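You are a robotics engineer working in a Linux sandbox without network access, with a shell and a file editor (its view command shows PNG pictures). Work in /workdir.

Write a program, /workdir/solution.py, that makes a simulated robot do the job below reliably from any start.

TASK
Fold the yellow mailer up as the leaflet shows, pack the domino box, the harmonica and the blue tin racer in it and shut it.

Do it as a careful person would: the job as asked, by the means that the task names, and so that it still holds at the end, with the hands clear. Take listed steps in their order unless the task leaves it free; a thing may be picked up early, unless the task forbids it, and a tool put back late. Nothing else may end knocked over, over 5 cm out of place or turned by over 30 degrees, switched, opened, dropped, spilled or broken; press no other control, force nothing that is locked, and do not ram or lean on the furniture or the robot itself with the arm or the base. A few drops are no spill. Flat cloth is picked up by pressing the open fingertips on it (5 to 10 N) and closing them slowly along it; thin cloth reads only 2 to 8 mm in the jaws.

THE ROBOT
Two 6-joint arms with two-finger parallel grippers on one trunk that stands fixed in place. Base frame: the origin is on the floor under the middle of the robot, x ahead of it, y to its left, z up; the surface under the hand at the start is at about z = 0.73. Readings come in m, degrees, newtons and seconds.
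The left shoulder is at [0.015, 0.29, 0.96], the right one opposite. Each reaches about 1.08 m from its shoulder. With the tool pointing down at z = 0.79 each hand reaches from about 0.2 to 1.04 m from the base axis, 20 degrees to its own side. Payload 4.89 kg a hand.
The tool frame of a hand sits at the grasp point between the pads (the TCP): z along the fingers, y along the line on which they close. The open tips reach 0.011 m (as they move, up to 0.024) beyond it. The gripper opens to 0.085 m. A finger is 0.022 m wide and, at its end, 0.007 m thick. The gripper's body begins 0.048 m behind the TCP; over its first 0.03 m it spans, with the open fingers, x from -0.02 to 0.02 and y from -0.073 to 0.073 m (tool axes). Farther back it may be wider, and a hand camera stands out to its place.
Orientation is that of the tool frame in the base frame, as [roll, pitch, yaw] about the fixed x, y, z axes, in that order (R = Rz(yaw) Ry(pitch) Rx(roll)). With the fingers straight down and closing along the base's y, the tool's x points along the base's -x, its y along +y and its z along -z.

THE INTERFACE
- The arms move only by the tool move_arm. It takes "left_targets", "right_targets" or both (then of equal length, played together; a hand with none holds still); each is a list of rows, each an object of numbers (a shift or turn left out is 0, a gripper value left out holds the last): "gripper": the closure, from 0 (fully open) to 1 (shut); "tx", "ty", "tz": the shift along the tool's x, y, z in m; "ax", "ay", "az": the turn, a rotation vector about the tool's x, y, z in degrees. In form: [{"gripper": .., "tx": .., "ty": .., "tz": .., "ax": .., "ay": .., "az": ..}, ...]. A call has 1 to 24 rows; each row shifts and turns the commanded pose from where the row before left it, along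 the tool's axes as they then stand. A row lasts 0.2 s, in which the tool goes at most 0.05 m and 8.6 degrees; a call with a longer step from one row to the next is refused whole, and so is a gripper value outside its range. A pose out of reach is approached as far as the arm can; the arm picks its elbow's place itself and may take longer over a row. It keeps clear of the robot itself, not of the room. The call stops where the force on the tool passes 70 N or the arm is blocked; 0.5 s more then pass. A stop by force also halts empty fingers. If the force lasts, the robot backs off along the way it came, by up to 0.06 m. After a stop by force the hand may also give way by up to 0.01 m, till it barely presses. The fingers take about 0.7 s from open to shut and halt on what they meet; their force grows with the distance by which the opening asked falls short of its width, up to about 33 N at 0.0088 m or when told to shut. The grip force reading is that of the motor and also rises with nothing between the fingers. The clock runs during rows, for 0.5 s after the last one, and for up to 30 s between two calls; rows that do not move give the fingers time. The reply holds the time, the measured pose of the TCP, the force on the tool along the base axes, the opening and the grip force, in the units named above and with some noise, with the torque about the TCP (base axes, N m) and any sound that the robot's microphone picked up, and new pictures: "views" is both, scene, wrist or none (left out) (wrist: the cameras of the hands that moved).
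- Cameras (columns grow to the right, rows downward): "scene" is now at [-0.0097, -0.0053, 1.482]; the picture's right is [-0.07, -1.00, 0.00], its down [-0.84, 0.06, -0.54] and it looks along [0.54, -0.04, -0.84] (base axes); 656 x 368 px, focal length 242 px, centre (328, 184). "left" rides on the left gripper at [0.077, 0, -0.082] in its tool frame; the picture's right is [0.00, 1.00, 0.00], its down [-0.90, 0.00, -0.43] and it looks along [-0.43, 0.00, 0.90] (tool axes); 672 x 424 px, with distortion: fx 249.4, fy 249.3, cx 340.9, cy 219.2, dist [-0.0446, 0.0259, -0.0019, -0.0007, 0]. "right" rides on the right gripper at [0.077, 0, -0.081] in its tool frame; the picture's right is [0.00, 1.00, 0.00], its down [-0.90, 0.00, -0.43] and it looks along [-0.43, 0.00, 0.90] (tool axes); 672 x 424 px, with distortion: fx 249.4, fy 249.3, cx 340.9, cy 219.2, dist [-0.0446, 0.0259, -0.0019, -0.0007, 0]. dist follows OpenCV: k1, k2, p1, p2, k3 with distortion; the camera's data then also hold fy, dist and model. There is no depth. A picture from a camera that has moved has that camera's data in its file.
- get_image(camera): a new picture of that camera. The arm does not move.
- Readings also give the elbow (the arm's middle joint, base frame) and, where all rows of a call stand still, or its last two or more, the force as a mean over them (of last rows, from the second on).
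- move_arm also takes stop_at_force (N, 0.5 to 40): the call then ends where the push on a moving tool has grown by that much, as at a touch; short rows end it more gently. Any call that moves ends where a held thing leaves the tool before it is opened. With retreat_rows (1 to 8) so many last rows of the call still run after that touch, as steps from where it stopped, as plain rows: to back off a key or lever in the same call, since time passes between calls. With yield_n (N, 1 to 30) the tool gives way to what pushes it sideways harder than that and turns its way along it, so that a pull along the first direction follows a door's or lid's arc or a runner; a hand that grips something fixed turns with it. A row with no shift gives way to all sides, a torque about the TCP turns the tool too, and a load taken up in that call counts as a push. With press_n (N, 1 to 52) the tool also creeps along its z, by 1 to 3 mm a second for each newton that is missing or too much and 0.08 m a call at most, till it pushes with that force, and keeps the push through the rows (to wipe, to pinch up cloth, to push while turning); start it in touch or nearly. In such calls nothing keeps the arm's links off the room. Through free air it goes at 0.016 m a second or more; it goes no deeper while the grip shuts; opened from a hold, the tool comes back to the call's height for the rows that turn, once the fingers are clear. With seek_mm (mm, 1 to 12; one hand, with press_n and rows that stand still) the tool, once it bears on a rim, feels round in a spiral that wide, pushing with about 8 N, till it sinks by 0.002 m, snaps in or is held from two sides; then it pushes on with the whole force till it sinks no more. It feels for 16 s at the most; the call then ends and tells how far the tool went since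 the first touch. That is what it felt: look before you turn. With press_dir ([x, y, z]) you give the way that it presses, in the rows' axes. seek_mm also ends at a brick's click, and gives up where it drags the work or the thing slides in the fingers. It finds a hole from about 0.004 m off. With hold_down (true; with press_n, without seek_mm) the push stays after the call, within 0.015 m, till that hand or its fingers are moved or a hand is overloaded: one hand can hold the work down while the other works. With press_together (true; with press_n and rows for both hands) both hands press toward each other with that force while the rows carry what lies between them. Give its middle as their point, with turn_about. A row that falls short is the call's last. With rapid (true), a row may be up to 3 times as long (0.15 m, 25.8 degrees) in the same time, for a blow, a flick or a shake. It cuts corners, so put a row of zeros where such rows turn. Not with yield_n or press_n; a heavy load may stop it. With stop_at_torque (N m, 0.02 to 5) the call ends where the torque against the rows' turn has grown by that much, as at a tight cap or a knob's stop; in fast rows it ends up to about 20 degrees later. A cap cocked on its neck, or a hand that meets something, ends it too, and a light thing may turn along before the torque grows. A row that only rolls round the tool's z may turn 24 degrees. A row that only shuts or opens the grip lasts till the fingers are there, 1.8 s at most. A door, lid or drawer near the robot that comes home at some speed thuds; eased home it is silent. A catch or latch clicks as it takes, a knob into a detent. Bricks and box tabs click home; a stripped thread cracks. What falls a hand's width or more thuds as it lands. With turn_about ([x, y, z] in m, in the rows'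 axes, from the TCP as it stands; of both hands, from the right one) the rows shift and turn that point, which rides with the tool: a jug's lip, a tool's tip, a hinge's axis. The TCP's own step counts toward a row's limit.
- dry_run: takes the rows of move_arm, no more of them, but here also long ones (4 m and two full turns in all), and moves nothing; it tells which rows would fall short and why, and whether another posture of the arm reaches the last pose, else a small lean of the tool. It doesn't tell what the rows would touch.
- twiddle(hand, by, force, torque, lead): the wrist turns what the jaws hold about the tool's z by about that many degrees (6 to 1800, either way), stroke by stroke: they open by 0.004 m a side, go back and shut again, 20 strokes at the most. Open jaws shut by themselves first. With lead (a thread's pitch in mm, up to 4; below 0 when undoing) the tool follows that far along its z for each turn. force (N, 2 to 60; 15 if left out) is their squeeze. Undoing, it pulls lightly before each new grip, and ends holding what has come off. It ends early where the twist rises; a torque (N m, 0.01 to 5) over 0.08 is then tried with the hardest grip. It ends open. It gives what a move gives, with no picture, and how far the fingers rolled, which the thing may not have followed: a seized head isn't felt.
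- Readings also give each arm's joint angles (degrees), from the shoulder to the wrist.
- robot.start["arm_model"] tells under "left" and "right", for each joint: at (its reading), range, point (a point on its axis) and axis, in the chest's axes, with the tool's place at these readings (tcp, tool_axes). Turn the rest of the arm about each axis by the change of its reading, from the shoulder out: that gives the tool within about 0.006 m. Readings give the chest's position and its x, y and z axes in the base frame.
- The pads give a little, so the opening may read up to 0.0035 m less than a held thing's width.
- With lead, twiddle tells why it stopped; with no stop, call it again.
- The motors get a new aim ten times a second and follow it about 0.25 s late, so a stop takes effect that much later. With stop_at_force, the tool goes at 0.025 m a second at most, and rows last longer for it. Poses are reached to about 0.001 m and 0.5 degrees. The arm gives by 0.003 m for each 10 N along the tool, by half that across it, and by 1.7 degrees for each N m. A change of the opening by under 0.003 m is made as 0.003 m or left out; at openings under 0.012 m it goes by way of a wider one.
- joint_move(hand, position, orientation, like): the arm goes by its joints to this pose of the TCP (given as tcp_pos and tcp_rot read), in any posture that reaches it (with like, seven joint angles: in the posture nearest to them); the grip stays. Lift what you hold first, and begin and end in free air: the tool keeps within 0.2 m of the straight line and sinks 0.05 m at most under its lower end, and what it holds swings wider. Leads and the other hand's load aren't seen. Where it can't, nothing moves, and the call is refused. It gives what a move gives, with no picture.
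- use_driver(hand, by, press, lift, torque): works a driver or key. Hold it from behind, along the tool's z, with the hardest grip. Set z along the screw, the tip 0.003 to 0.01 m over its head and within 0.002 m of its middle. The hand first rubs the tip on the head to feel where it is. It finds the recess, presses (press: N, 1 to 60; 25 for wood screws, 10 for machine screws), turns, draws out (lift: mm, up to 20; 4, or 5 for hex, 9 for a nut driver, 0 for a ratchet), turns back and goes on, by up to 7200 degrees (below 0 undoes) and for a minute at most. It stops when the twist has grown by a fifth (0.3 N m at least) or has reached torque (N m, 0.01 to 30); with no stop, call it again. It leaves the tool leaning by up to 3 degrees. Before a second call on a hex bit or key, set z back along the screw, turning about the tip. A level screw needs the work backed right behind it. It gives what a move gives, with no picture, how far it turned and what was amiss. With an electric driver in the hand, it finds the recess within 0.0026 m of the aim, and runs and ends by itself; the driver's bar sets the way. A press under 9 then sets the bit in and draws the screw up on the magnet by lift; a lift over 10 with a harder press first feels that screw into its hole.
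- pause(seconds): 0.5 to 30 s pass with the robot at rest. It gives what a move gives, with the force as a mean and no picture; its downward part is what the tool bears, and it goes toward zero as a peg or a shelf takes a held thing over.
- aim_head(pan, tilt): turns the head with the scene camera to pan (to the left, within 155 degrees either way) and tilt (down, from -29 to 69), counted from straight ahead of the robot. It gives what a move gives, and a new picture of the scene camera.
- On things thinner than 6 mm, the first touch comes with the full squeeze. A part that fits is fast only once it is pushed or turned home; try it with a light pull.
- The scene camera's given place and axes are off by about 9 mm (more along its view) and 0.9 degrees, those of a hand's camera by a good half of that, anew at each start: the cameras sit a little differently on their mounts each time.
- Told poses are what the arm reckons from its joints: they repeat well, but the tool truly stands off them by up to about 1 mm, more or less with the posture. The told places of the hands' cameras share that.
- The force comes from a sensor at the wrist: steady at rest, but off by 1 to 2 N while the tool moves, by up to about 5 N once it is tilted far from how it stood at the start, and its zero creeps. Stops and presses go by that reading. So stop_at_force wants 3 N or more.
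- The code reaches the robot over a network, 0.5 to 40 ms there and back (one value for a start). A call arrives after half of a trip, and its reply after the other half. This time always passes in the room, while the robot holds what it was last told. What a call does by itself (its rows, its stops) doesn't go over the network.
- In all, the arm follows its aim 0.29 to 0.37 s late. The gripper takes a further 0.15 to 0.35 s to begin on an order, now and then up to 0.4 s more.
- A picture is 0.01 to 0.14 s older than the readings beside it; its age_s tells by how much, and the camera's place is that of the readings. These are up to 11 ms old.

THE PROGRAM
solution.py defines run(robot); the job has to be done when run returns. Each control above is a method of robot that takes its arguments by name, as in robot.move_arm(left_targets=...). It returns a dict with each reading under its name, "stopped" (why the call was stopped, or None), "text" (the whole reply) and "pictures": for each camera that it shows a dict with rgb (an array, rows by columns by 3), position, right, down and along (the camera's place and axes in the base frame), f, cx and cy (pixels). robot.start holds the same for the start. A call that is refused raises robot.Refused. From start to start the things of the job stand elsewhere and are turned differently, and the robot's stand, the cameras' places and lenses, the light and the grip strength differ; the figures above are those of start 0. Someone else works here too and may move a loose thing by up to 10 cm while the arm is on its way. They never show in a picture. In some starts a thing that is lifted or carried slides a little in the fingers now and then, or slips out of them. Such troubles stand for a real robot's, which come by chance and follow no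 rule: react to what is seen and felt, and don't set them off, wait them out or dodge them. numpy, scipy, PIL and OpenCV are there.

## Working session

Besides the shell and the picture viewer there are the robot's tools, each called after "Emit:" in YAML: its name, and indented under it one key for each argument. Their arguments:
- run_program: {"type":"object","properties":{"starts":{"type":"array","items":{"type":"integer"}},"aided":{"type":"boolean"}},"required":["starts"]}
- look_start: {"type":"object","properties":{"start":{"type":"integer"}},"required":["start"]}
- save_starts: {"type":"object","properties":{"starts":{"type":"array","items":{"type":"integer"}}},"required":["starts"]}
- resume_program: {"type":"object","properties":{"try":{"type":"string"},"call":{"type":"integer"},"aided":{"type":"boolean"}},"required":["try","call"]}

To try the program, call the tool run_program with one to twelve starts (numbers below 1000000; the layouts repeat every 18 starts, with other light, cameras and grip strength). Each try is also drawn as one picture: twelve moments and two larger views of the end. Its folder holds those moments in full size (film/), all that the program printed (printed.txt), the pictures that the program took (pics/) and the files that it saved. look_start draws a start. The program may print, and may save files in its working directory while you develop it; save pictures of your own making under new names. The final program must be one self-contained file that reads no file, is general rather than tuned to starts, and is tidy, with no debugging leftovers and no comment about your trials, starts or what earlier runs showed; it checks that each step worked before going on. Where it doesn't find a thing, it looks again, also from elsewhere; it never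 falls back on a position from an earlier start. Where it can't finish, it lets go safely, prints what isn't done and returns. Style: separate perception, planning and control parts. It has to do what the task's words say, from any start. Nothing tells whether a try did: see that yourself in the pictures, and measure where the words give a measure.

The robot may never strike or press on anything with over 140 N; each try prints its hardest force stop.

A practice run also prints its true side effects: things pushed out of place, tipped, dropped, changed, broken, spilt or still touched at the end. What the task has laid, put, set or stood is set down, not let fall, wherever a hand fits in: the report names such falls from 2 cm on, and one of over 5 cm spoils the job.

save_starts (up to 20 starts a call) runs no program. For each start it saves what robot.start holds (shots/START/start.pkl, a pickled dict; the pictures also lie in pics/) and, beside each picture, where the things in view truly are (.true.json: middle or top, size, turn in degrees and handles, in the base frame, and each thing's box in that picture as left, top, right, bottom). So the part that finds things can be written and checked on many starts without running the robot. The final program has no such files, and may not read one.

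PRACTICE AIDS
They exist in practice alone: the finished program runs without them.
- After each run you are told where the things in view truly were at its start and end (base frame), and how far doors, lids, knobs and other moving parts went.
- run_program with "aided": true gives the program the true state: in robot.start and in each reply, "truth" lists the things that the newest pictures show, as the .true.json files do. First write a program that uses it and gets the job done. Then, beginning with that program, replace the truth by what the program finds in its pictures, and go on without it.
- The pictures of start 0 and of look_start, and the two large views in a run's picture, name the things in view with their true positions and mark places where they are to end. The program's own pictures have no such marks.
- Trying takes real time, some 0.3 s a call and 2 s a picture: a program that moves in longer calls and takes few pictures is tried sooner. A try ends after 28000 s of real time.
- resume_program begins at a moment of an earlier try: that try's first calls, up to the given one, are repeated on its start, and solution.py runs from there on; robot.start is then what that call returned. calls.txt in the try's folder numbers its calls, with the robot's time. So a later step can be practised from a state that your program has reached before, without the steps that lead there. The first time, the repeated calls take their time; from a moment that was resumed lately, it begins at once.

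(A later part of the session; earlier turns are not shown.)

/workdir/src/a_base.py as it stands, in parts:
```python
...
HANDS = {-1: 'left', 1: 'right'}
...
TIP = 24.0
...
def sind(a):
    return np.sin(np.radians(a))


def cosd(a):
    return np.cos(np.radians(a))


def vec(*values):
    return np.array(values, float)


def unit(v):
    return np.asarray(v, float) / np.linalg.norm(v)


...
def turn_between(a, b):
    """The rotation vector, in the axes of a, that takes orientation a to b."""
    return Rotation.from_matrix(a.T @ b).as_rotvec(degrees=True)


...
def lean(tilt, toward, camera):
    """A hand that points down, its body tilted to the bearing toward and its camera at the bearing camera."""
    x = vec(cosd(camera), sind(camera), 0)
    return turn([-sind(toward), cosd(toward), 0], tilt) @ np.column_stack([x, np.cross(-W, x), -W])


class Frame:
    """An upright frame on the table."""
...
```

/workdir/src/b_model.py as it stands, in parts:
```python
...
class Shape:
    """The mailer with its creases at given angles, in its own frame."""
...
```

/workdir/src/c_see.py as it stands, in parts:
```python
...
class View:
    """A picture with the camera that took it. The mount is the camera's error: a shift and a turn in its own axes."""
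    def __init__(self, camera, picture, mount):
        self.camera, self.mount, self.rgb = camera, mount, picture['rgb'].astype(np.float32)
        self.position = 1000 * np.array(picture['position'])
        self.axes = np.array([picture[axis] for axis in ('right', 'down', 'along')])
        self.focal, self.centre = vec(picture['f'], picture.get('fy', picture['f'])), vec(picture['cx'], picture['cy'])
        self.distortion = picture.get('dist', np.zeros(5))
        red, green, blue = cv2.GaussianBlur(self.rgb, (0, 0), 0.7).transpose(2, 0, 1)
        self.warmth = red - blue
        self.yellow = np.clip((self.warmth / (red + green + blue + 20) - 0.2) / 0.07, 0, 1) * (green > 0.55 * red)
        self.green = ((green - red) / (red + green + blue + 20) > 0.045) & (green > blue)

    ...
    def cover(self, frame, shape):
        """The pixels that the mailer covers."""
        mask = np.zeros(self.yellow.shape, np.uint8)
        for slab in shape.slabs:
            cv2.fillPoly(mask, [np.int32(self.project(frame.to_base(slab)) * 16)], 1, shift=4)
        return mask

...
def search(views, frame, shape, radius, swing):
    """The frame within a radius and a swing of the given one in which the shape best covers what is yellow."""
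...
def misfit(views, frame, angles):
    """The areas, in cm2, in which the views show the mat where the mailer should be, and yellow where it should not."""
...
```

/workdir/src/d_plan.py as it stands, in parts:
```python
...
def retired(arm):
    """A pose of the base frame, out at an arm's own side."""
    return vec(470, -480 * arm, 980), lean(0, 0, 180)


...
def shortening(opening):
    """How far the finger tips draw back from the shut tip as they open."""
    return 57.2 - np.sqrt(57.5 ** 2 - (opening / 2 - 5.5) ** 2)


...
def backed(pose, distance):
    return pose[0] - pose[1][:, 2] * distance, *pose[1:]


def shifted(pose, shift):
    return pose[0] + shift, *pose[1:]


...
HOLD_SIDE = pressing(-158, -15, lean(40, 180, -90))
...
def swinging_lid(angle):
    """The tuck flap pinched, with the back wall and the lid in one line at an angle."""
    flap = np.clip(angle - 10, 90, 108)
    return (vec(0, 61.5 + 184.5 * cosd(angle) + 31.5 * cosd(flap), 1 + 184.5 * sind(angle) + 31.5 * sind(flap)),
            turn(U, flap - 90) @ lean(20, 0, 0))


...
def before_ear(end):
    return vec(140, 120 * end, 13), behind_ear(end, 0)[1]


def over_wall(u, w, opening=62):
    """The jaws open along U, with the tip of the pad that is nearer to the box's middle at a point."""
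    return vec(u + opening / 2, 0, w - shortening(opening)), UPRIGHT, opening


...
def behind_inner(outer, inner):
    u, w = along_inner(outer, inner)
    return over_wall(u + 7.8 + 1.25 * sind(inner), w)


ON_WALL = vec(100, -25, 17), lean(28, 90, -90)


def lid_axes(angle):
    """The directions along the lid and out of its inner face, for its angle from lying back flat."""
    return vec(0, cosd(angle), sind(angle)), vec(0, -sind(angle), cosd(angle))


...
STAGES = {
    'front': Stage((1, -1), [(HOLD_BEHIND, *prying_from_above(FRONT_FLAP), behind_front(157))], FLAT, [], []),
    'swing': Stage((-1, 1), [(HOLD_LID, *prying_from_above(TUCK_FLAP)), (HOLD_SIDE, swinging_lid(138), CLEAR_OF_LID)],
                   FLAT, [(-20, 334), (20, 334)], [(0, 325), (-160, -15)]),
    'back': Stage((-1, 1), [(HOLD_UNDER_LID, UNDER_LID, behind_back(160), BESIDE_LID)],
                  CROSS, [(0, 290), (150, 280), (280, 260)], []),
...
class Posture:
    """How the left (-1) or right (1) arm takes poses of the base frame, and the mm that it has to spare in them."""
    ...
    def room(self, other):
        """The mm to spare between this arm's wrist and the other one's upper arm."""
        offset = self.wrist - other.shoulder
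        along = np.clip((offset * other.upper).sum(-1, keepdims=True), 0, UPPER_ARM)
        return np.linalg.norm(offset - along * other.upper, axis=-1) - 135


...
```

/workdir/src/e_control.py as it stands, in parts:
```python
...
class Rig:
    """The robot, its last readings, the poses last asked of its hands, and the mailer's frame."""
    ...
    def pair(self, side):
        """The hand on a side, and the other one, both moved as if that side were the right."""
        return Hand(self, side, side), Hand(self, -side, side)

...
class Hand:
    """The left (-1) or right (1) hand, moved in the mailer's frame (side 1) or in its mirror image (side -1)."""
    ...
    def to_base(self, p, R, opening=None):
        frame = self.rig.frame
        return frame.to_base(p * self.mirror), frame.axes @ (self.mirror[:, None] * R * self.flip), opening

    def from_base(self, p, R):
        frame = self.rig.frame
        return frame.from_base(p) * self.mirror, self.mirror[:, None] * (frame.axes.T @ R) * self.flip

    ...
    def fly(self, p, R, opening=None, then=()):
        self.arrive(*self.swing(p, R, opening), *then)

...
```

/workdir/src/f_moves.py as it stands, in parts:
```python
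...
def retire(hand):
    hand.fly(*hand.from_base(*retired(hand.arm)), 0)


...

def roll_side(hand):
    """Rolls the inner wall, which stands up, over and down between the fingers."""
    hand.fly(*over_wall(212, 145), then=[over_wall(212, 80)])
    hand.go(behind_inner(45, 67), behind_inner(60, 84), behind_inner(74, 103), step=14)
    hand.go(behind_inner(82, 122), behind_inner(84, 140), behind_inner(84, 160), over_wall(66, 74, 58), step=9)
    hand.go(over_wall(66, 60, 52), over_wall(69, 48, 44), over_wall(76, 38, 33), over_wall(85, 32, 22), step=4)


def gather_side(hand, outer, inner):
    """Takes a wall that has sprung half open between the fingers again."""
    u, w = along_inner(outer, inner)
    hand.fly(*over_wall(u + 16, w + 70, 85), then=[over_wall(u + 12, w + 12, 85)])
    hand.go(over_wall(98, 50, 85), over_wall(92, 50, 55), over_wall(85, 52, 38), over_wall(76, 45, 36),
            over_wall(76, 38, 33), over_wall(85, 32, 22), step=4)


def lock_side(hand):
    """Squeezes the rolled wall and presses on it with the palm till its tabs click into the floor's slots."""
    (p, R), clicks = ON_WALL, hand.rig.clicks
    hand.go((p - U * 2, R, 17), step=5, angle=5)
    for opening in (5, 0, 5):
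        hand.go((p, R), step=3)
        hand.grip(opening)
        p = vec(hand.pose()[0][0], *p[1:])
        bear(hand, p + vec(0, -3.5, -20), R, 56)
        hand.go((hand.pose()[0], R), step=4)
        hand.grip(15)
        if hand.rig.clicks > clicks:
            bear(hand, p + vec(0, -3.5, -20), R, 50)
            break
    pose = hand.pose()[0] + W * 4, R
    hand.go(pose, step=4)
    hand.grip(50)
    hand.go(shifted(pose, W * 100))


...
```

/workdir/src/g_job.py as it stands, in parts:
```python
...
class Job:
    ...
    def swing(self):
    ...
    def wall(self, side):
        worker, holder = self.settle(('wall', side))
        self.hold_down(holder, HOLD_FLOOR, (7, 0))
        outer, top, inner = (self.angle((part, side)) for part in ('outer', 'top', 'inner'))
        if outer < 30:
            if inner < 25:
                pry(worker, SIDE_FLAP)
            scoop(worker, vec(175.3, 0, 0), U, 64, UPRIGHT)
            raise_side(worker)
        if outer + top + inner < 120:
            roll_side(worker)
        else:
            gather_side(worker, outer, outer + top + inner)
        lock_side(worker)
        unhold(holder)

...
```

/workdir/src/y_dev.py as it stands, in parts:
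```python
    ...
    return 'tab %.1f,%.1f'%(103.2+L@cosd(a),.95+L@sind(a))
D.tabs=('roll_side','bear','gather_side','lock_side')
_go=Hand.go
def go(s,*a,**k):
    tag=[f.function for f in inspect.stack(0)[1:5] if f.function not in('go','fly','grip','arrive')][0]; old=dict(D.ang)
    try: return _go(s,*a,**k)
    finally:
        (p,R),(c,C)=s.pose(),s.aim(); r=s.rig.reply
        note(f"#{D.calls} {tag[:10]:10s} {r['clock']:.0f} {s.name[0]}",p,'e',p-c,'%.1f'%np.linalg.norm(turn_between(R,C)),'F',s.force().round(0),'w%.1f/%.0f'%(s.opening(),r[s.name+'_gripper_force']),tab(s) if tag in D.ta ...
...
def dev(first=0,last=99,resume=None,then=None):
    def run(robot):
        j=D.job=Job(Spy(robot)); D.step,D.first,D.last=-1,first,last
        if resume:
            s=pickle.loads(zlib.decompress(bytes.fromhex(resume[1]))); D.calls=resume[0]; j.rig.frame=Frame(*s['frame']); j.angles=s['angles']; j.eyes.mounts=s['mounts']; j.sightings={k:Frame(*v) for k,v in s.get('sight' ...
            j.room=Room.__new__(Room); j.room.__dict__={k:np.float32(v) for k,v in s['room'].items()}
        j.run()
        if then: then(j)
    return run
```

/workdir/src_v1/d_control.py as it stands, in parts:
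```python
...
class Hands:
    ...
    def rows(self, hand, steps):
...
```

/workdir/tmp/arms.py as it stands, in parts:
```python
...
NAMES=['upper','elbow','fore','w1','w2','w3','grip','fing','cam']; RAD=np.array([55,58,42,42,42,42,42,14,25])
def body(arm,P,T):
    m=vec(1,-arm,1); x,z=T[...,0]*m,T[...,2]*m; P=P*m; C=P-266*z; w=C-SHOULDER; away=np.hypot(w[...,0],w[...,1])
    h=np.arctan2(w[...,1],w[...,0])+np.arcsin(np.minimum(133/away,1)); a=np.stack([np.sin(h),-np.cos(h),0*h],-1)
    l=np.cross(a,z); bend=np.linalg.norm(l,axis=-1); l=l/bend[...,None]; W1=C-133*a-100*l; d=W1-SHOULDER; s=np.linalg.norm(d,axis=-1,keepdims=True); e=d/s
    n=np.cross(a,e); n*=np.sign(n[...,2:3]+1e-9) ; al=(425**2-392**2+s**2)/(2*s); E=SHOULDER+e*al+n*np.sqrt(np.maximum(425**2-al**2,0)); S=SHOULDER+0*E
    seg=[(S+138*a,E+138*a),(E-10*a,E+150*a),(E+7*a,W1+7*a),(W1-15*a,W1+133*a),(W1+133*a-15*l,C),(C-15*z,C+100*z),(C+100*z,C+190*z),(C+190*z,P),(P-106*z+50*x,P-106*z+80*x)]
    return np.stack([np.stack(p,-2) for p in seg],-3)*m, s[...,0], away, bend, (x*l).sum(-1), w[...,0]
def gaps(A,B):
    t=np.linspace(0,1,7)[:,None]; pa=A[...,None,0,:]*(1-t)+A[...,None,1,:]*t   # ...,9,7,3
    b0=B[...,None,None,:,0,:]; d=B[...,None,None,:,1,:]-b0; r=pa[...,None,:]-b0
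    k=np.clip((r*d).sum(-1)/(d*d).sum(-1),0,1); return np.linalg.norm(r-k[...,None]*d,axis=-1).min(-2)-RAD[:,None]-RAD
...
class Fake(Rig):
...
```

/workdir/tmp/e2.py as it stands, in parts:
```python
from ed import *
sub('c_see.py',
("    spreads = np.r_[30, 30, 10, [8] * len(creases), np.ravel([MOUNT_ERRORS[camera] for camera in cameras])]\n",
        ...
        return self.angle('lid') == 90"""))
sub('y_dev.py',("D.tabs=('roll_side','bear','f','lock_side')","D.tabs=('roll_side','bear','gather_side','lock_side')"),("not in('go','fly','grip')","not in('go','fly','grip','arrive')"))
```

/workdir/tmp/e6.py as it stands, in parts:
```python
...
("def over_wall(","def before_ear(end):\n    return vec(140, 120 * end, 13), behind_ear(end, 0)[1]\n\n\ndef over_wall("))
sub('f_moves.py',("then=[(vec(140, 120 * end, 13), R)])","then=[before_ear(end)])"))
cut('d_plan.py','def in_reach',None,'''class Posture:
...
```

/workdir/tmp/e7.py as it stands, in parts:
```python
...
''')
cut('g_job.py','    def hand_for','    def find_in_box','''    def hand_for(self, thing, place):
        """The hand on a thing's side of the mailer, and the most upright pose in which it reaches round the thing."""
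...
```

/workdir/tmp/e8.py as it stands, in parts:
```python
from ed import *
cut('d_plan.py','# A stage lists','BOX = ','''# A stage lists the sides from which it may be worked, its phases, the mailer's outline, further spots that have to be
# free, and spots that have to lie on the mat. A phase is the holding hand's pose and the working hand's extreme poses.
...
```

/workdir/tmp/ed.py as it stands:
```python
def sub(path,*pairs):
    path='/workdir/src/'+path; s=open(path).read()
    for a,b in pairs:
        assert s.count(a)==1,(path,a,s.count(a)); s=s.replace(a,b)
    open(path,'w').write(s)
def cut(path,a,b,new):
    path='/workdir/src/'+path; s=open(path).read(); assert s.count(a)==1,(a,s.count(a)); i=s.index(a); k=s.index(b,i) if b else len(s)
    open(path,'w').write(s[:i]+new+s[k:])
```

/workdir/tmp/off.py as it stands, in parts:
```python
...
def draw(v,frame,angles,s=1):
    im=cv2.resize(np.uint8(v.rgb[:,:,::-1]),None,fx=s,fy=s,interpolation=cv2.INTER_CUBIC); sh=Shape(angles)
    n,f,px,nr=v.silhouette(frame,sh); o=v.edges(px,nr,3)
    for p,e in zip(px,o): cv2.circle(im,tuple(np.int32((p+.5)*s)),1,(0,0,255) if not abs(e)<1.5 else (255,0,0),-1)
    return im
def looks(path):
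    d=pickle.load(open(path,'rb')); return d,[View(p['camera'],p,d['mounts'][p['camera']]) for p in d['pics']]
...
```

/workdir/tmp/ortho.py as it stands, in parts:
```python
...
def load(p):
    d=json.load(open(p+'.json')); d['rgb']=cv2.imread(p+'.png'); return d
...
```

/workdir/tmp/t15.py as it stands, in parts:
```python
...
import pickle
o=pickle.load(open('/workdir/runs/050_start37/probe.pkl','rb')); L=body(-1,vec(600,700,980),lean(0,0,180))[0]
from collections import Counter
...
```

```bash
cd /workdir; for r in 051_start27 051_start18 051_start51 047_start41 047_start37; do echo "--- $r"; grep -E "^== #.*(back_is_up|ears_are|front_is)" runs/$r/log.txt | sed 's/at .*cpu ...//' | tr '\n' ' '; echo; grep -E "roll_side" runs/$r/log.txt | awk 'NR%4==3||NR%4==0' | cut -c1-150;  awk '/^== step 2/,/^== step 3/' runs/$r/log.txt | grep -E " pry " | tail -n +4 | cut -c1-110 | tail -7 | head -5; done
```

```text
--- 051_start27
== #53 front_is_up  front=1/-0 == #77 front_is_up  front=94/93 == #133 back_is_up  back=88/88 lid=-42/-42 flap=0/5 == #154 ears_are_in  front=89/87 ear+-=90/90 back=83/83 ear++=90/90 == #186 ears_are_in  front=89/88 ear--=90/91 back=81/80 ear-+=90/91 
#209 roll_side  448 l [95.6  0.7 68.8] e [ 0.6  0.7 -0.5] 0.3 F [1. 0. 1.] w58.4/0 tab 43.4,71.7  inn-=86 top-=11 out-=84
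#210 roll_side  452 l [88.4  0.9 49.5] e [-7.6  0.9 17.5] 2.6 F [-18.  -9.  49.] w40.9/32 tab 47.7,42.4  inn-=120 ear-+=95 top-=-0 out-=87 back=82
#272 roll_side  561 r [95.   0.5 69. ] e [-0.   0.5 -0.3] 0.2 F [0. 0. 1.] w58.1/0 tab 43.4,71.2  top+=11 inn+=86 out+=84
#273 roll_side  564 r [94.4  0.9 33.7] e [-1.6  0.9  1.7] 0.4 F [-5. -1.  5.] w21.7/3 tab 74.3,11.7  top+=19 inn+=138 out+=90
#88 pry        183 l [  0.9 309.1  26.3] e [0.9 7.2 3.8] 1.1 F [ 1. 18.  3.] w0.0/27   flap=25
#89 pry        186 l [  1.9 266.2  58.6] e [1.9 4.1 7.9] 0.5 F [ 3.  7. 17.] w0.3/3   flap=80
#90 pry        187 l [  2.2 268.3  70.5] e [ 0.3  0.  -0.1] 0.1 F [ 0.  0. -0.] w0.0/0   flap=38
--- 051_start18
== #43 front_is_up  front=92/90 == #111 back_is_up  back=88/88 lid=-42/-41 flap=4/5 == #129 ears_are_in  ear+-=-35/-24 front=92/90 back=88/88 == #161 ears_are_in  ear+-=90/91 front=88/86 back=82/82 ear++=90/90 == #182 ears_are_in  ear--=90/90 front=87/85 back=82/82 ear-+=90/90 
#205 roll_side  437 l [94.9 -0.7 69. ] e [-0.1 -0.7 -0.3] 0.4 F [ 0. -0.  2.] w58.1/0 tab 46.1,72.0  inn-=88 top-=11 out-=82
#210 roll_side  445 l [96.5 -0.  33.1] e [ 0.5 -0.   1.1] 0.2 F [-3. -1.  5.] w22.4/2 tab 74.6,11.1  inn-=133 top-=24 out-=90 back=84
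#253 roll_side  526 r [95.   0.6 70. ] e [0.  0.6 0.7] 0.2 F [ 0. -0.  1.] w58.9/1 tab 44.2,73.5  top+=11 inn+=85 out+=83
#256 roll_side  533 r [94.2  0.2 32.5] e [-1.8  0.2  0.5] 0.3 F [-4.  0.  1.] w23.2/5 tab 72.5,12.8  top+=16 inn+=138 out+=90
#65 pry        129 r [ -0.2 311.3  25.9] e [-0.2  9.4  3.4] 1.6 F [-1. 19.  3.] w0.0/13   flap=25
#66 pry        132 r [ -0.2 265.5  59.4] e [-0.2  3.3  8.5] 0.8 F [ 2.  5. 15.] w0.0/18   flap=83
#67 pry        133 r [ -1.1 267.6  71.1] e [-0.9  0.1 -0.4] 0.3 F [-0.  0. -1.] w0.0/19   flap=40
--- 051_start51
== #41 front_is_up  front=92/91 == #108 back_is_up  back=88/88 lid=-42/-42 flap=-0/5 == #140 ears_are_in  ear+-=90/90 front=87/86 back=82/82 ear++=90/91 == #161 ears_are_in  ear--=90/90 front=87/85 back=81/81 ear-+=90/91 
#186 roll_side  394 l [94.7  0.3 69.8] e [-0.3  0.3  0.5] 0.2 F [-1.  1.  1.] w57.9/0 tab 37.7,73.0  out-=88 top-=12 inn-=80
#187 roll_side  398 l [95.1 -0.4 34. ] e [-0.9 -0.4  2. ] 0.3 F [-1. -1.  4.] w22.1/6 tab 73.2,11.4  out-=90 top-=27 inn-=130
#231 roll_side  475 r [95.8  0.  68.8] e [ 0.8  0.  -0.5] 0.3 F [0. 1. 2.] w58.4/0 tab 44.8,72.4  top+=11 inn+=86 out+=83
#232 roll_side  478 r [94.6 -0.2 32.1] e [-1.4 -0.2  0.1] 0.2 F [-6.  0.  2.] w23.7/2 tab 73.0,12.5  top+=16 inn+=139 out+=90
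#62 pry        123 r [  0.5 309.6  26.7] e [0.5 8.2 4.4] 1.5 F [-1. 18.  4.] w0.0/11   flap=26
#63 pry        125 r [  0.7 266.   58.8] e [0.7 3.9 8.6] 0.6 F [ 6.  5. 14.] w0.0/18   flap=81
#64 pry        126 r [ -0.4 268.1  70.3] e [-1.1  0.1 -0.5] 0.2 F [ 1. -0. -0.] w0.0/17   flap=38
--- 047_start41
== #41 front_is_up  front=93/91 == #97 back_is_up  back=88/88 lid=-43/-42 flap=3/5 == #129 ears_are_in  ear+-=90/90 front=87/86 back=82/82 ear++=90/91 == #151 ears_are_in  ear--=90/90 front=86/84 back=80/80 ear-+=90/90 
#174 roll_side  379 l [95.1 -0.3 69.7] e [ 0.1 -0.3  0.4] 0.1 F [0. 1. 1.] w58.5/0 tab 44.8,72.8  out-=83 top-=11 inn-=86
#177 roll_side  385 l [94.7  0.5 32.1] e [-1.3  0.5  0.1] 0.0 F [-5.  1. -1.] w22.6/2 tab 73.8,11.5  back=84 out-=90 top-=24 inn-=133
#220 roll_side  461 r [94.9 -0.2 69. ] e [-0.1 -0.2 -0.3] 0.2 F [ 0. -0.  2.] w58.5/0 tab 45.9,71.8  top+=11 inn+=87 out+=82
#221 roll_side  464 r [93.6 -0.7 33.2] e [-2.4 -0.7  1.2] 0.6 F [-7. -1.  4.] w22.9/3 tab 73.1,12.4  top+=16 inn+=139 out+=90
#53 pry        107 l [ -0.2 310.7  24.3] e [-0.2  8.   4. ] 1.6 F [ 2. 20.  4.] w0.0/25   flap=24
#54 pry        110 l [ -0.  263.1  49.5] e [-0.   0.9  0.3] 0.5 F [0. 3. 0.] w0.0/26   flap=85
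#55 pry        110 l [ -0.2 265.1  61.2] e [-0.1 -0.  -0.3] 0.4 F [-0. -0. -1.] w0.0/29   flap=42
--- 047_start37
== #41 front_is_up  front=92/90 == #97 back_is_up  back=88/88 lid=-41/-42 flap=1/4 == #129 ears_are_in  ear+-=90/91 front=86/85 back=82/82 ear++=90/90 == #162 ears_are_in  ear--=90/90 front=88/86 back=81/81 ear-+=90/91 
#185 roll_side  401 l [95.4  1.2 69.1] e [ 0.4  1.2 -0.2] 0.0 F [ 1. -1.  1.] w58.4/0 tab 46.2,72.3  inn-=87 top-=11 out-=82
#190 roll_side  410 l [94.7  1.3 33.3] e [-1.3  1.3  1.3] 0.5 F [-4.  2.  1.] w22.5/2 tab 73.9,11.2  inn-=131 top-=26 out-=90 back=83
#235 roll_side  491 r [94.7 -0.4 69.6] e [-0.3 -0.4  0.3] 0.3 F [0. 0. 2.] w58.4/0 tab 45.7,73.2  top+=11 inn+=86 out+=82
#238 roll_side  497 r [94.6  0.2 34.4] e [-1.4  0.2  2.4] 0.2 F [-4.  0.  5.] w22.5/2 tab 72.8,12.6  top+=16 inn+=138 out+=90
#52 pry        108 l [  0.5 310.6  23.9] e [0.5 8.5 3.9] 1.7 F [-1. 20.  3.] w0.0/34   flap=24
#53 pry        110 l [  0.4 264.1  50. ] e [0.4 1.9 1.5] 0.5 F [0. 4. 1.] w0.0/34   flap=84
#54 pry        111 l [  0.8 266.2  62.2] e [0.4 0.  0.2] 0.4 F [-0. -0. -1.] w0.0/33   flap=41
```

```bash
cd /workdir/tmp; ls ../runs/051_start27/look0[0-3]*; cat > t19.py <<'E'
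from off import *
np.set_printoptions(precision=1,suppress=True,linewidth=200)
fs=sorted(glob.glob('/workdir/runs/051_start27/look*.pkl'))[:4]
d,_=looks(fs[-1]); f=Frame(*d['frame']); ims=[]
for fn in fs[:3]:
    for p in pickle.load(open(fn,'rb'))['pics']:
        v=View(p['camera'],p,d['mounts'][p['camera']]); print(fn[-11:],v.camera,misfit([v],f,{}))
        im=draw(v,f,{}); im[(v.green & cv2.erode(v.cover(f,Shape({})),None))>0]=(255,0,255); ims.append(cv2.resize(im,(560,350)))
ims.append(ims[0]*0)
cv2.imwrite('a.png',np.vstack([np.hstack(ims[:3]),np.hstack(ims[3:6])]))
E
python3 t19.py; cat > t20.py <<'E'
from audit import *
r=Fake(Frame(693,215,-130)); w,h=r.pair(1)
for a in (110,125,131,138):
    A=body(-1,*h.to_base(*HOLD_SIDE)[:2]); B=body(1,*w.to_base(*swinging_lid(a))[:2]); g=gaps(A[0],B[0]); 
    o=np.argsort(g.ravel())[:3]; print(a,[(NAMES[i//9],NAMES[i%9],round(g.ravel()[i])) for i in o])
print(A[0][:3],B[0][3:6])
E
python3 t20.py
```

```text
../runs/051_start27/look004.pkl
../runs/051_start27/look008.pkl
../runs/051_start27/look012.pkl
../runs/051_start27/look015.pkl
../runs/051_start27/look021.pkl
../runs/051_start27/look025.pkl
../runs/051_start27/look029.pkl
../runs/051_start27/look032.pkl
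../runs/051_start27/look039.pkl
look004.pkl scene [  0.  128.6]
look008.pkl left [  0.2 122.6]
look008.pkl right [ 0.  34.8]
look012.pkl left [ 34.3 122.1]
look012.pkl right [ 0.6 18. ]
110 [('elbow', 'w3', 118), ('elbow', 'w2', 119), ('upper', 'w3', 127)]
125 [('elbow', 'w3', 38), ('elbow', 'w2', 40), ('upper', 'w3', 48)]
131 [('elbow', 'w3', 24), ('elbow', 'w2', 26), ('upper', 'w3', 34)]
138 [('elbow', 'w3', 11), ('elbow', 'w2', 14), ('upper', 'w3', 20)]
[[[  91.2  285.6  960. ]
  [ 461.7  371.5 1149.6]]

 [[ 428.2  515.7 1149.6]
  [ 464.4  359.8 1149.6]]

 [[ 432.1  499.1 1149.6]
  [ 783.6  580.6  996.5]]] [[[ 553.8   80.7 1084.9]
  [ 446.2  182.4 1084.9]]

 [[ 436.7  172.2 1079.3]
  [ 510.   249.8 1122.1]]

 [[ 503.3  248.7 1135.5]
  [ 554.2  257.4 1032.8]]]
```

View /workdir/tmp/a.png

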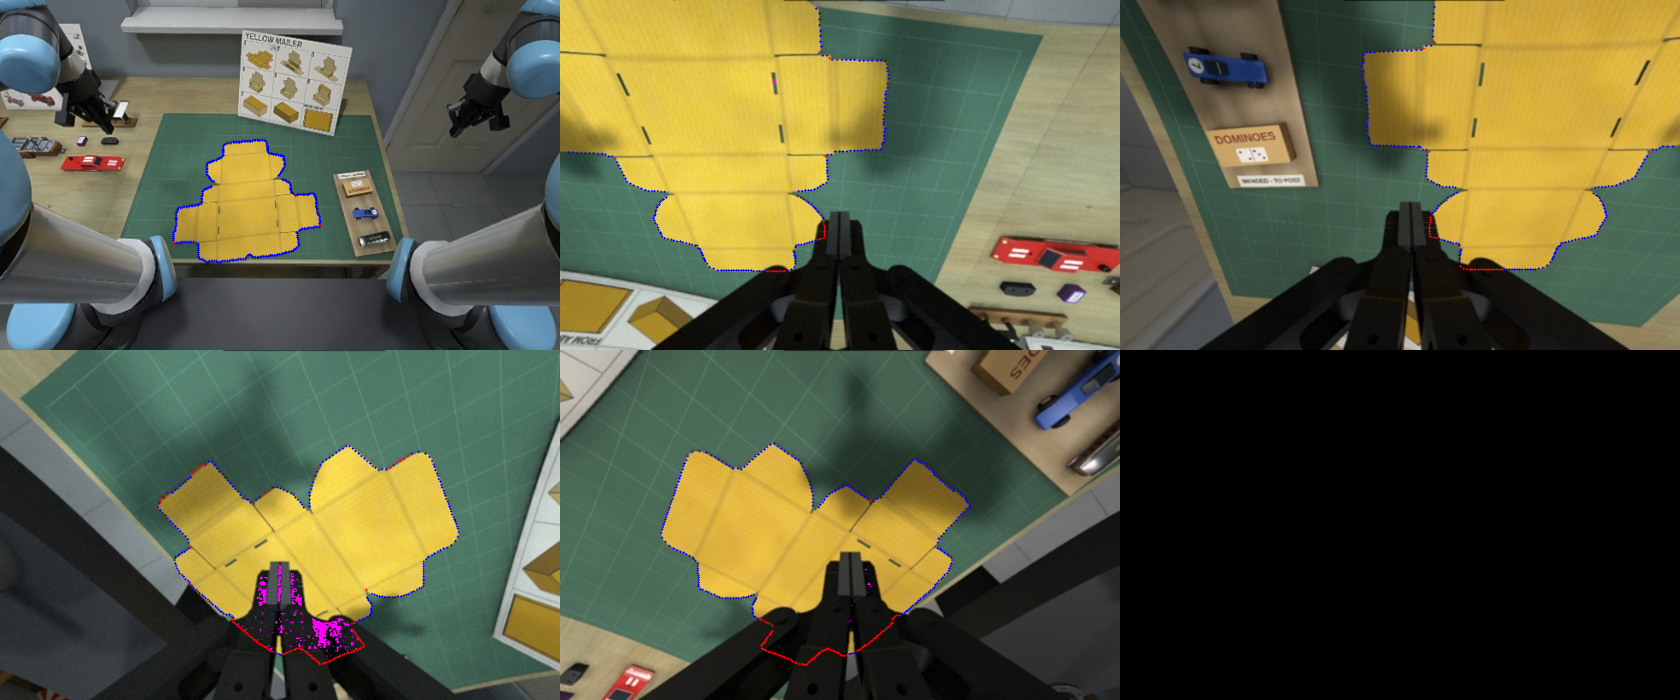

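```bash
cd /workdir/tmp; cat > t21.py <<'E'
from off import *
np.set_printoptions(precision=0,suppress=True,linewidth=200)
def g(v,off,th):
    r,gr,b=cv2.GaussianBlur(v.rgb,(0,0),0.7).transpose(2,0,1); return ((gr-r)/(r+gr+b+off)>th)&(gr>b)
opts=[(20,.045),(80,.045),(140,.04),(200,.035)]
ims=[]
for run in sorted(glob.glob('/workdir/runs/0[45]*_start*')):
    fs=sorted(glob.glob(run+'/look*.pkl'))
    if len(fs)<8 or not fs[0].endswith('004.pkl'): continue
    bare=np.zeros(len(opts)); tot=np.zeros(len(opts)); mn=np.ones(len(opts))
    for fn in fs[::3]:
        d,vs=looks(fn)
        if not d['true']: continue
        f=Frame(*d['true']); sh=Shape(d['true_angles'])
        for v in vs:
            c=cv2.erode(v.cover(f,sh),np.ones((15,15)))>0; s=(np.linalg.norm(v.position-f.origin)/v.focal[0]/10)**2
            G=[g(v,*o) for o in opts]; bare=np.maximum(bare,[(x&c).sum()*s for x in G]); ref=cv2.erode(np.uint8(G[0]),np.ones((9,9)))>0
            if ref.sum()>3000: mn=np.minimum(mn,[(x&ref).sum()/ref.sum() for x in G])
    print(run[-12:],bare,mn*100)
E
python3 t21.py
```

```text
s/040_start1 [130.   8.   0.   0.] [100.  99.  98.  96.]
/040_start17 [0. 0. 0. 0.] [100.  99.  92.  80.]
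s/040_start6 [6. 5. 5. 4.] [100. 100. 100.  99.]
/043_start14 [3. 0. 0. 0.] [100. 100.  95.  90.]
/043_start17 [1. 0. 0. 0.] [100. 100.  96.  83.]
s/043_start6 [0. 0. 0. 0.] [100. 100. 100. 100.]
/047_start37 [2. 1. 0. 0.] [100. 100. 100. 100.]
/047_start41 [1. 0. 0. 0.] [100.  99.  96.  93.]
/047_start51 [8. 3. 2. 2.] [100. 100.  99.  99.]
/047_start52 [0. 0. 0. 0.] [100. 100. 100. 100.]
/051_start18 [6. 1. 1. 1.] [100. 100. 100. 100.]
/051_start27 [20.  0.  0.  0.] [100. 100.  99.  99.]
/051_start51 [0. 0. 0. 0.] [100. 100.  99.  99.]
/051_start52 [2. 1. 0. 0.] [100. 100. 100.  99.]
```

```bash
cd /workdir/tmp; cat > e9.py <<'E'
from ed import *
sub('c_see.py',("((green - red) / (red + green + blue + 20) > 0.045)","((green - red) / (red + green + blue + 110) > 0.042)"))
sub('d_plan.py',("axis=-1) - 135","axis=-1) - 165"),("@ lean(20, 0, 0))","@ lean(28, 0, 0))"))
cut('d_plan.py','ON_WALL = ','def lid_axes','''def behind_outer(angle, opening=85):
    """The open jaws, leaning outward, with one finger against the outer wall and the other over the inner one."""
    R = lean(45, 0, -90)
    pad = vec(103.2 + 55 * cosd(angle) + 1.25 * sind(angle), 0, 1 + 55 * sind(angle))
    return pad + vec(-1, 0, 1) * sind(45) * opening / 2 + R[:, 2] * shortening(opening), R, opening


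ON_WALL = vec(100, -25, 17), lean(28, 90, -90)


''')
cut('f_moves.py','def roll_side','def lock_side','''def roll_side(hand):
    """Rolls the inner wall, which stands up, over till it is level."""
    hand.fly(*over_wall(212, 145), then=[over_wall(212, 80)])
    hand.go(behind_inner(45, 67), behind_inner(60, 84), behind_inner(74, 103), step=14)
    hand.go(behind_inner(82, 122), behind_inner(84, 140), behind_inner(84, 160), over_wall(66, 74, 58), step=9)


def gather_side(hand, outer):
    """Takes a wall that has sprung half open between the fingers again."""
    start = shifted(behind_outer(outer), U * 20)
    hand.fly(*shifted(start, vec(20, 0, 70)), then=[start])
    hand.go(*map(behind_outer, np.linspace(outer, 88, 5)), *[behind_outer(88, opening) for opening in (70, 55, 55)], step=8)
    hand.go(over_wall(63, 63, 45), step=4, angle=4)


def turn_side_down(hand):
    """Stands the outer wall upright, so that the inner one clears the ears, and turns that down between the fingers."""
    hand.go(over_wall(66, 65, 48), *[over_wall(66, 61, 39)] * 4, step=4)
    hand.go(over_wall(68, 50, 36), over_wall(75, 39, 30), over_wall(84, 32, 21), step=3)


''')
sub('g_job.py',("""            gather_side(worker, outer, outer + top + inner)
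""","""            gather_side(worker, outer)
        turn_side_down(worker)
"""))
sub('y_dev.py',("D.tabs=('roll_side',","D.tabs=('turn_side_down','roll_side',"))
E
python3 e9.py; python3 audit.py 16 15 10 0; cat > mkprobe.py <<'E'
from audit import *
out=[]; rng=np.random.default_rng(0)
for name,st in STAGES.items():
  for side in st.sides:
    for hold_,*work in st.phases:
      for arm,poses in ((side,work),(-side,[hold_,backed(hold_,110)])):
        for p,R in poses:
          for _ in range(14):
            y,yaw=rng.uniform(30,280),rng.uniform(-125,-55); h=Hand(Fake(Frame(0,y,yaw)),arm,side); P,T,_=h.to_base(p,R)
            x=max(195-P[0],165-(P-266*T[:,2])[0]); 
            if x<320: continue
            P=P+U*x; q=Posture(arm,P+U*12,T)
            if q.spare>10 and q.room(Posture(-arm,*retired(-arm)))>10 and Posture(arm,P-U*10,T).spare>-15: out.append((str(name),arm,P.round(1).tolist(),Rotation.from_matrix(T).as_rotvec().round(4).tolist()))
print(len(out)); pickle.dump(out,open('probe.pkl','wb'))
open('probe_run.py','w').write('PROBES='+repr(out)+'''
def run(robot):
    rig=Rig(robot); res=[]
    for arm in HANDS: retire(rig.pair(arm)[0])
    for name,arm,P,r in PROBES:
        h=rig.pair(arm)[0]; T=Rotation.from_rotvec(r).as_matrix(); P=np.array(P)
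        way=[h.to_base(*s)[:2] for s in h.swing(*h.from_base(P+U*120,T))]; way=way[:-1][::2]+way[-1:]+[(P-U*40,T)]
        (p,R),rows=rig.aims[h.name],[]
        for q,Q in way:
            rows.append(dict(zip(('tx','ty','tz','ax','ay','az'),map(float,(*(R.T@(q-Q[:,2]*TIP-p+R[:,2]*TIP)/1000),*turn_between(R,Q)))))); p,R=q,Q
        try: t=robot.dry_run(**{h.name+'_targets':rows})['text']
        except robot.Refused as e: t='refused '+str(e)
        res.append((len(rows),t))
    pickle.dump(res,open('probe_res.pkl','wb'))
''')
E
python3 mkprobe.py; cd ..; ./mk.sh < tmp/probe_run.py
```

```text
16 (688,219,-130) 2>(691,185,-130) 4>(707,204,-130) 5>(694,151,-100) 11>(629,126,-65)
15 (346,203,-74) 2>(378,224,-89) 4>(389,260,-89) 11>(426,237,-79)
10 (396,203,-102) 1>(443,193,-87)
0 (381,152,-102) 1>(376,128,-97) 2>(373,201,-97) 13>(383,188,-97)
42
```

Emit:
run_program:
  starts: [18]
  aided: true

```text
start 18: the program ran to its end; ended at 6 s after 44 calls; force stops 0; side effects: none; picture: runs/052_start18/film.png
truly, at the start (base frame, m): yellow mailer middle [0.379, 0.152, 0.731], turned -102.0 degrees; domino box middle [0.635, -0.277, 0.748], turned 74.0 degrees; yellow mailer inside top [0.383, 0.151, 0.733], turned -102.0 degrees; harmonica middle [0.475, -0.221, 0.748], turned 75.0 degrees; blue tin racer middle [0.55, -0.247, 0.748], turned 65.0 degrees; mailer leaflet middle [0.843, 0.21, 0.863], turned -107.0 degrees; yellow mailer left lid wing middle [0.586, 0.225, 0.731], turned to 0.0 degrees (shut 90.0, open 0.0); posting board middle [0.569, -0.254, 0.734], turned 71.0 degrees; yellow mailer tuck flap middle [0.648, 0.093, 0.731], turned to -0.0 degrees (shut 90.0, open 0.0); yellow mailer lid middle [0.561, 0.112, 0.731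], turned to -0.0 degrees (shut 90.0, open 0.0); yellow mailer left back ear middle [0.497, 0.256, 0.731], turned to 0.0 degrees (shut 90.0, open 0.0); yellow mailer back wall middle [0.471, 0.132, 0.731], turned to -0.0 degrees (shut 90.0, open 0.0); yellow mailer left outer wall middle [0.408, 0.285, 0.731], turned to 0.0 degrees (shut 90.0, open 0.0); yellow mailer left wall top middle [0.416, 0.32, 0.731], turned to 0.0 degrees (shut 90.0, open 0.0); yellow mailer right lid wing middle [0.537, -0.002, 0.731], turned to 0.0 degrees (shut 90.0, open 0.0); yellow mailer left inner wall middle [0.423, 0.354, 0.731], turned to 0.0 degrees (shut 90.0, open 0.0)
truly, at the end (base frame, m): yellow mailer middle [0.379, 0.152, 0.731], turned -102.0 degrees; domino box middle [0.635, -0.277, 0.748], turned 74.0 degrees; yellow mailer inside top [0.383, 0.151, 0.733], turned -102.0 degrees; harmonica middle [0.475, -0.221, 0.748], turned 75.0 degrees; blue tin racer middle [0.55, -0.247, 0.748], turned 65.0 degrees; yellow mailer left inner wall middle [0.423, 0.354, 0.731], turned to 0.0 degrees (shut 90.0, open 0.0); yellow mailer left wall top middle [0.416, 0.32, 0.731], turned to 0.0 degrees (shut 90.0, open 0.0); yellow mailer left outer wall middle [0.408, 0.285, 0.731], turned to 0.0 degrees (shut 90.0, open 0.0); yellow mailer left back ear middle [0.497, 0.256, 0.731], turned to 0.0 degrees (shut 90.0, open 0.0); yellow mailer left front ear middle [0.315, 0.296, 0.731], turned to -0.0 degrees (shut 90.0, open 0.0); posting board middle [0.569, -0.254, 0.734], turned 71.0 degrees; buggy body middle [0.55, 0.761, 0.746], turned -90.0 degrees; yellow mailer left lid wing middle [0.586, 0.225, 0.731], turned to 0.0 degrees (shut 90.0, open 0.0); buggy bumper middle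 [0.655, 0.74, 0.737], turned 0.0 degrees; buggy wing middle [0.75, 0.7, 0.773], turned -90.0 degrees; yellow mailer back wall middle [0.471, 0.132, 0.731], turned to -0.0 degrees (shut 90.0, open 0.0)
truly, parts that move: yellow mailer left lid wing turns from 90 (shut) to 0 (open) degrees: 0 at the start, 0 to 0 on the way, 0 at the end; yellow mailer tuck flap turns from 90 (shut) to 0 (open) degrees: -0 at the start, -0 to -0 on the way, -0 at the end; yellow mailer lid turns from 90 (shut) to 0 (open) degrees: -0 at the start, -0 to -0 on the way, -0 at the end; yellow mailer left back ear turns from 90 (shut) to 0 (open) degrees: 0 at the start, 0 to 0 on the way, 0 at the end; yellow mailer back wall turns from 90 (shut) to 0 (open) degrees: -0 at the start, -0 to -0 on the way, -0 at the end; yellow mailer left outer wall turns from 90 (shut) to 0 (open) degrees: 0 at the start, 0 to 0 on the way, 0 at the end; yellow mailer left wall top turns from 90 (shut) to 0 (open) degrees: 0 at the start, 0 to 0 on the way, 0 at the end; yellow mailer right lid wing turns from 90 (shut) to 0 (open) degrees: 0 at the start, 0 to 0 on the way, 0 at the end
```

```bash
cd /workdir/tmp; cat > t22.py <<'E'
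from audit import *
np.set_printoptions(precision=0)
P=pickle.load(open('probe.pkl','rb')); R=pickle.load(open('/workdir/runs/052_start18/probe_res.pkl','rb'))
for (name,arm,p,r),(n,t) in zip(P,R):
    T=Rotation.from_rotvec(r).as_matrix(); m=re.search(rf'row {n}: ([^;]*); short by ([\d.]+) m and ([\d.]+)',t)
    if not m: print(name,arm,'ok',np.array(p),t[:60] if 'short' in t or 'refus' in t else ''); continue
    q=np.array(p)+U*(1000*float(m.group(2))-40); B=body(arm,q,T)[0]
    print(name[:12],arm,m.group(1)[-22:],'dx %.0f'%(q[0]-p[0]),'tip',q,'C',B[4,1],'w2',B[4,0],'cam',q-106*T[:,2]+90*T[:,0])
E
python3 t22.py
```

```text
front 1 ok [195.  95. 819.] 
front 1 ok [195. 113. 819.] 
front 1 ok [195.  89. 819.] 
front 1 ok [195.  74. 819.] 
front 1 ok [195. 142. 819.] 
front 1  meet the robot's body dx -9 tip [186.  -4. 733.] C [186.  -4. 999.] w2 [121. -98. 999.] cam [ 99. -28. 839.]
front 1  meet the robot's body dx -14 tip [181.  36. 733.] C [181.  36. 999.] w2 [121. -63. 999.] cam [ 92.  22. 839.]
front -1 ok [195. 182. 819.] 
front -1 ok [195.  89. 819.] 
front -1 ok [195.  13. 819.] 
front -1 ok [195. 105. 819.] 
front -1 ok [195.  86. 819.] 
front -1 ok [195.  52. 819.] 
front -1 ok [195.  92. 819.] 
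front -1 ok [195. 167. 819.] 
front -1 ok [195.  98. 819.] 
front -1 ok [195.  63. 819.] 
front -1  meet the robot's body dx 5 tip [200.  59. 733.] C [200.  59. 999.] w2 [124. 146. 999.] cam [126.   8. 839.]
front -1  meet the robot's body dx -10 tip [185.  65. 733.] C [185.  65. 999.] w2 [111. 153. 999.] cam [ 97.  47. 839.]
front -1  meet the robot's body dx 1 tip [196.  86. 733.] C [196.  86. 999.] w2 [116. 169. 999.] cam [117.  43. 839.]
front -1  meet the robot's body dx -14 tip [181. 104. 733.] C [181. 104. 999.] w2 [101. 187. 999.] cam [ 91. 101. 839.]
swing -1 ok [291.  37. 884.] 
swing -1 ok [295.  63. 884.] 
swing -1 ok [281.  63. 884.] 
swing 1  meet the robot's body dx -26 tip [229. 127. 737.] C [139. -19. 941.] w2 [ 95. -95. 867.] cam [116. 116. 818.]
swing 1 ok [248. 204. 884.] 
swing 1 ok [258. 217. 884.] 
swing 1 ok [279.  68. 884.] 
swing 1 ok [243. 165. 884.] 
swing 1 ok [272.  85. 884.] 
swing 1 uld meet the other arm dx -15 tip [230. 237. 884.] C [ 150.  116. 1108.] w2 [ 111.   28. 1046.] cam [206. 109. 933.]
('ears', 1) 1  meet the robot's body dx -16 tip [179. 106. 743.] C [202. -90. 921.] w2 [ 135. -157.  856.] cam [100.  32. 830.]
('ears', 1) 1  meet the robot's body dx -21 tip [174. 111. 743.] C [212. -83. 921.] w2 [ 142. -152.  861.] cam [101.  31. 830.]
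('ears', 1) 1  meet the robot's body dx 78 tip [282. 159. 743.] C [243. -34. 921.] w2 [185. -95. 842.] cam [184. 114. 830.]
('ears', 1) 1  meet the robot's body dx 36 tip [231. 115. 743.] C [223. -83. 921.] w2 [ 158. -144.  849.] cam [141.  54. 830.]
('ears', 1) 1  meet the robot's body dx 79 tip [281. 103. 743.] C [244. -91. 921.] w2 [ 177. -148.  846.] cam [183.  56. 830.]
('ears', 1) 1  meet the robot's body dx -9 tip [186.  34. 743.] C [ 195. -164.  921.] w2 [ 114. -220.  862.] cam [102. -34. 830.]
('wall', 1) 1 ok [195.  58. 819.] 
('wall', 1) 1 ok [195.  46. 819.] 
('wing', -1) 1 ok [255. 183. 795.] 
('wing', -1) 1 ok [250.  89. 795.] 
('wing', -1) 1 ok [235. 128. 882.] 
```

```bash
cd /workdir/tmp; python3 - <<'E'
from audit import *
np.set_printoptions(precision=0)
P=pickle.load(open('probe.pkl','rb')); R=pickle.load(open('/workdir/runs/052_start18/probe_res.pkl','rb'))
for (name,arm,p,r),(n,t) in zip(P,R):
    if 'ears' in name:
        T=Rotation.from_rotvec(r).as_matrix(); m=re.search(rf'row {n}: ([^;]*); short by ([\d.]+) m and ([\d.]+)',t); q=np.array(p)+U*(1000*float(m.group(2))-40); B=body(arm,q,T)
        print(n,t[:330].replace('\n',' ')); print('   E',B[0][1,1],'W1',B[0][3,0],'span %.0f bend %.2f roll %.2f'%(B[1],B[3],B[4]))
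E
```

```text
10 right hand would fall short: row 10 (row 10: the arm would meet the robot's body; short by 0.024 m and 0.0 degrees; no clear posture reaches the last pose from here)
   E [ 172.  -96. 1252.] W1 [ 248. -253.  864.] span 269 bend 0.81 roll -0.44
10 right hand would fall short: row 10 (row 10: the arm would meet the robot's body; short by 0.019 m and 0.0 degrees; no clear posture reaches the last pose from here)
   E [ 170. -100. 1258.] W1 [ 255. -248.  869.] span 275 bend 0.79 roll -0.52
10 right hand would fall short: row 10 (row 10: the arm would meet the robot's body; short by 0.118 m and 0.0 degrees; no clear posture reaches the last pose from here)
   E [ 169.  -88. 1244.] W1 [ 300. -189.  852.] span 350 bend 0.92 roll -0.15
10 right hand would fall short: row 10 (row 10: the arm would meet the robot's body; short by 0.076 m and 0.0 degrees; no clear posture reaches the last pose from here)
   E [ 183.  -97. 1249.] W1 [ 268. -244.  859.] span 290 bend 0.85 roll -0.33
10 right hand would fall short: row 10 (row 10: the arm would meet the robot's body; short by 0.119 m and 0.0 degrees; no clear posture reaches the last pose from here)
   E [ 204. -103. 1246.] W1 [ 281. -253.  856.] span 296 bend 0.88 roll -0.25
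9 right hand would fall short: row 9 (row 9: the arm would meet the robot's body; short by 0.031 m and 0.0 degrees; no clear posture reaches the last pose from here)
   E [ 244. -109. 1229.] W1 [ 209. -334.  870.] span 193 bend 0.78 roll -0.54
```

```bash
cd /workdir/tmp; cat > t23.py <<'E'
from audit import *
np.set_printoptions(precision=0)
P=pickle.load(open('probe.pkl','rb')); R=pickle.load(open('/workdir/runs/052_start18/probe_res.pkl','rb'))
def d(arm,q,T):
    B=body(arm,q,T)[0]; a,b=B[2]; e=unit(b-a); return np.array([np.linalg.norm((lambda r:r-np.clip(r@e,0,392)*e)(B[4,1]-L*T[:,2]-a)) for L in(0,10,20,30,45,60)])
for (name,arm,p,r),(n,t) in zip(P,R):
    T=Rotation.from_rotvec(r).as_matrix(); m=re.search(rf'row {n}: ([^;]*); short by ([\d.]+) m and ([\d.]+)',t)
    q=np.array(p)+U*((1000*float(m.group(2)) if m else 0)-40); x=d(arm,q,T)
    if x[2]<140: print(name,arm,'BLOCK' if m else 'ok',x)
h=Hand(Fake(Frame(378,226,-107)),1,1); print('real',d(1,*h.to_base(vec(144.9,-120.4,16.5),before_ear(-1)[1])[:2]),d(1,*h.to_base(vec(140.9,-99.2,13.6),before_ear(-1)[1])[:2]))
# poses that passed in whole runs
for f in ((359,112,-83),(392,103,-96),(389,260,-89),(439,214,-91),(456,302,-73),(377,96,-67),(429,126,-87)):
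    o=[]
    for name,st in STAGES.items():
        if 'ears' in name or 'wing' in name:
            side=st.sides[0]
            for hold_,*work in st.phases: o.append(min(d(side,*Hand(Fake(Frame(*f)),side,side).to_base(*p)[:2])[2] for p in work))
    print(f,np.array(o))
E
python3 t23.py
```

```text
('ears', 1) 1 BLOCK [146. 138. 130. 122. 111.  99.]
('ears', 1) 1 BLOCK [149. 141. 133. 125. 114. 102.]
('ears', 1) 1 BLOCK [147. 141. 134. 128. 119. 110.]
('ears', 1) 1 BLOCK [145. 138. 130. 123. 112. 101.]
('ears', 1) 1 BLOCK [144. 137. 130. 123. 112. 103.]
('ears', 1) 1 BLOCK [139. 130. 122. 114. 102.  91.]
real [145. 137. 130. 123. 113. 102.] [146. 138. 131. 124. 113. 102.]
(359, 112, -83) [157. 155. 150. 151. 150. 151.]
(392, 103, -96) [157. 155. 141. 151. 150. 151.]
(389, 260, -89) [157. 153. 145. 153. 150. 153.]
(439, 214, -91) [157. 154. 147. 152. 150. 152.]
(456, 302, -73) [157. 154. 150. 152. 149. 152.]
(377, 96, -67) [157. 155. 150. 142. 150. 150.]
(429, 126, -87) [157. 155. 150. 151. 149. 151.]
```

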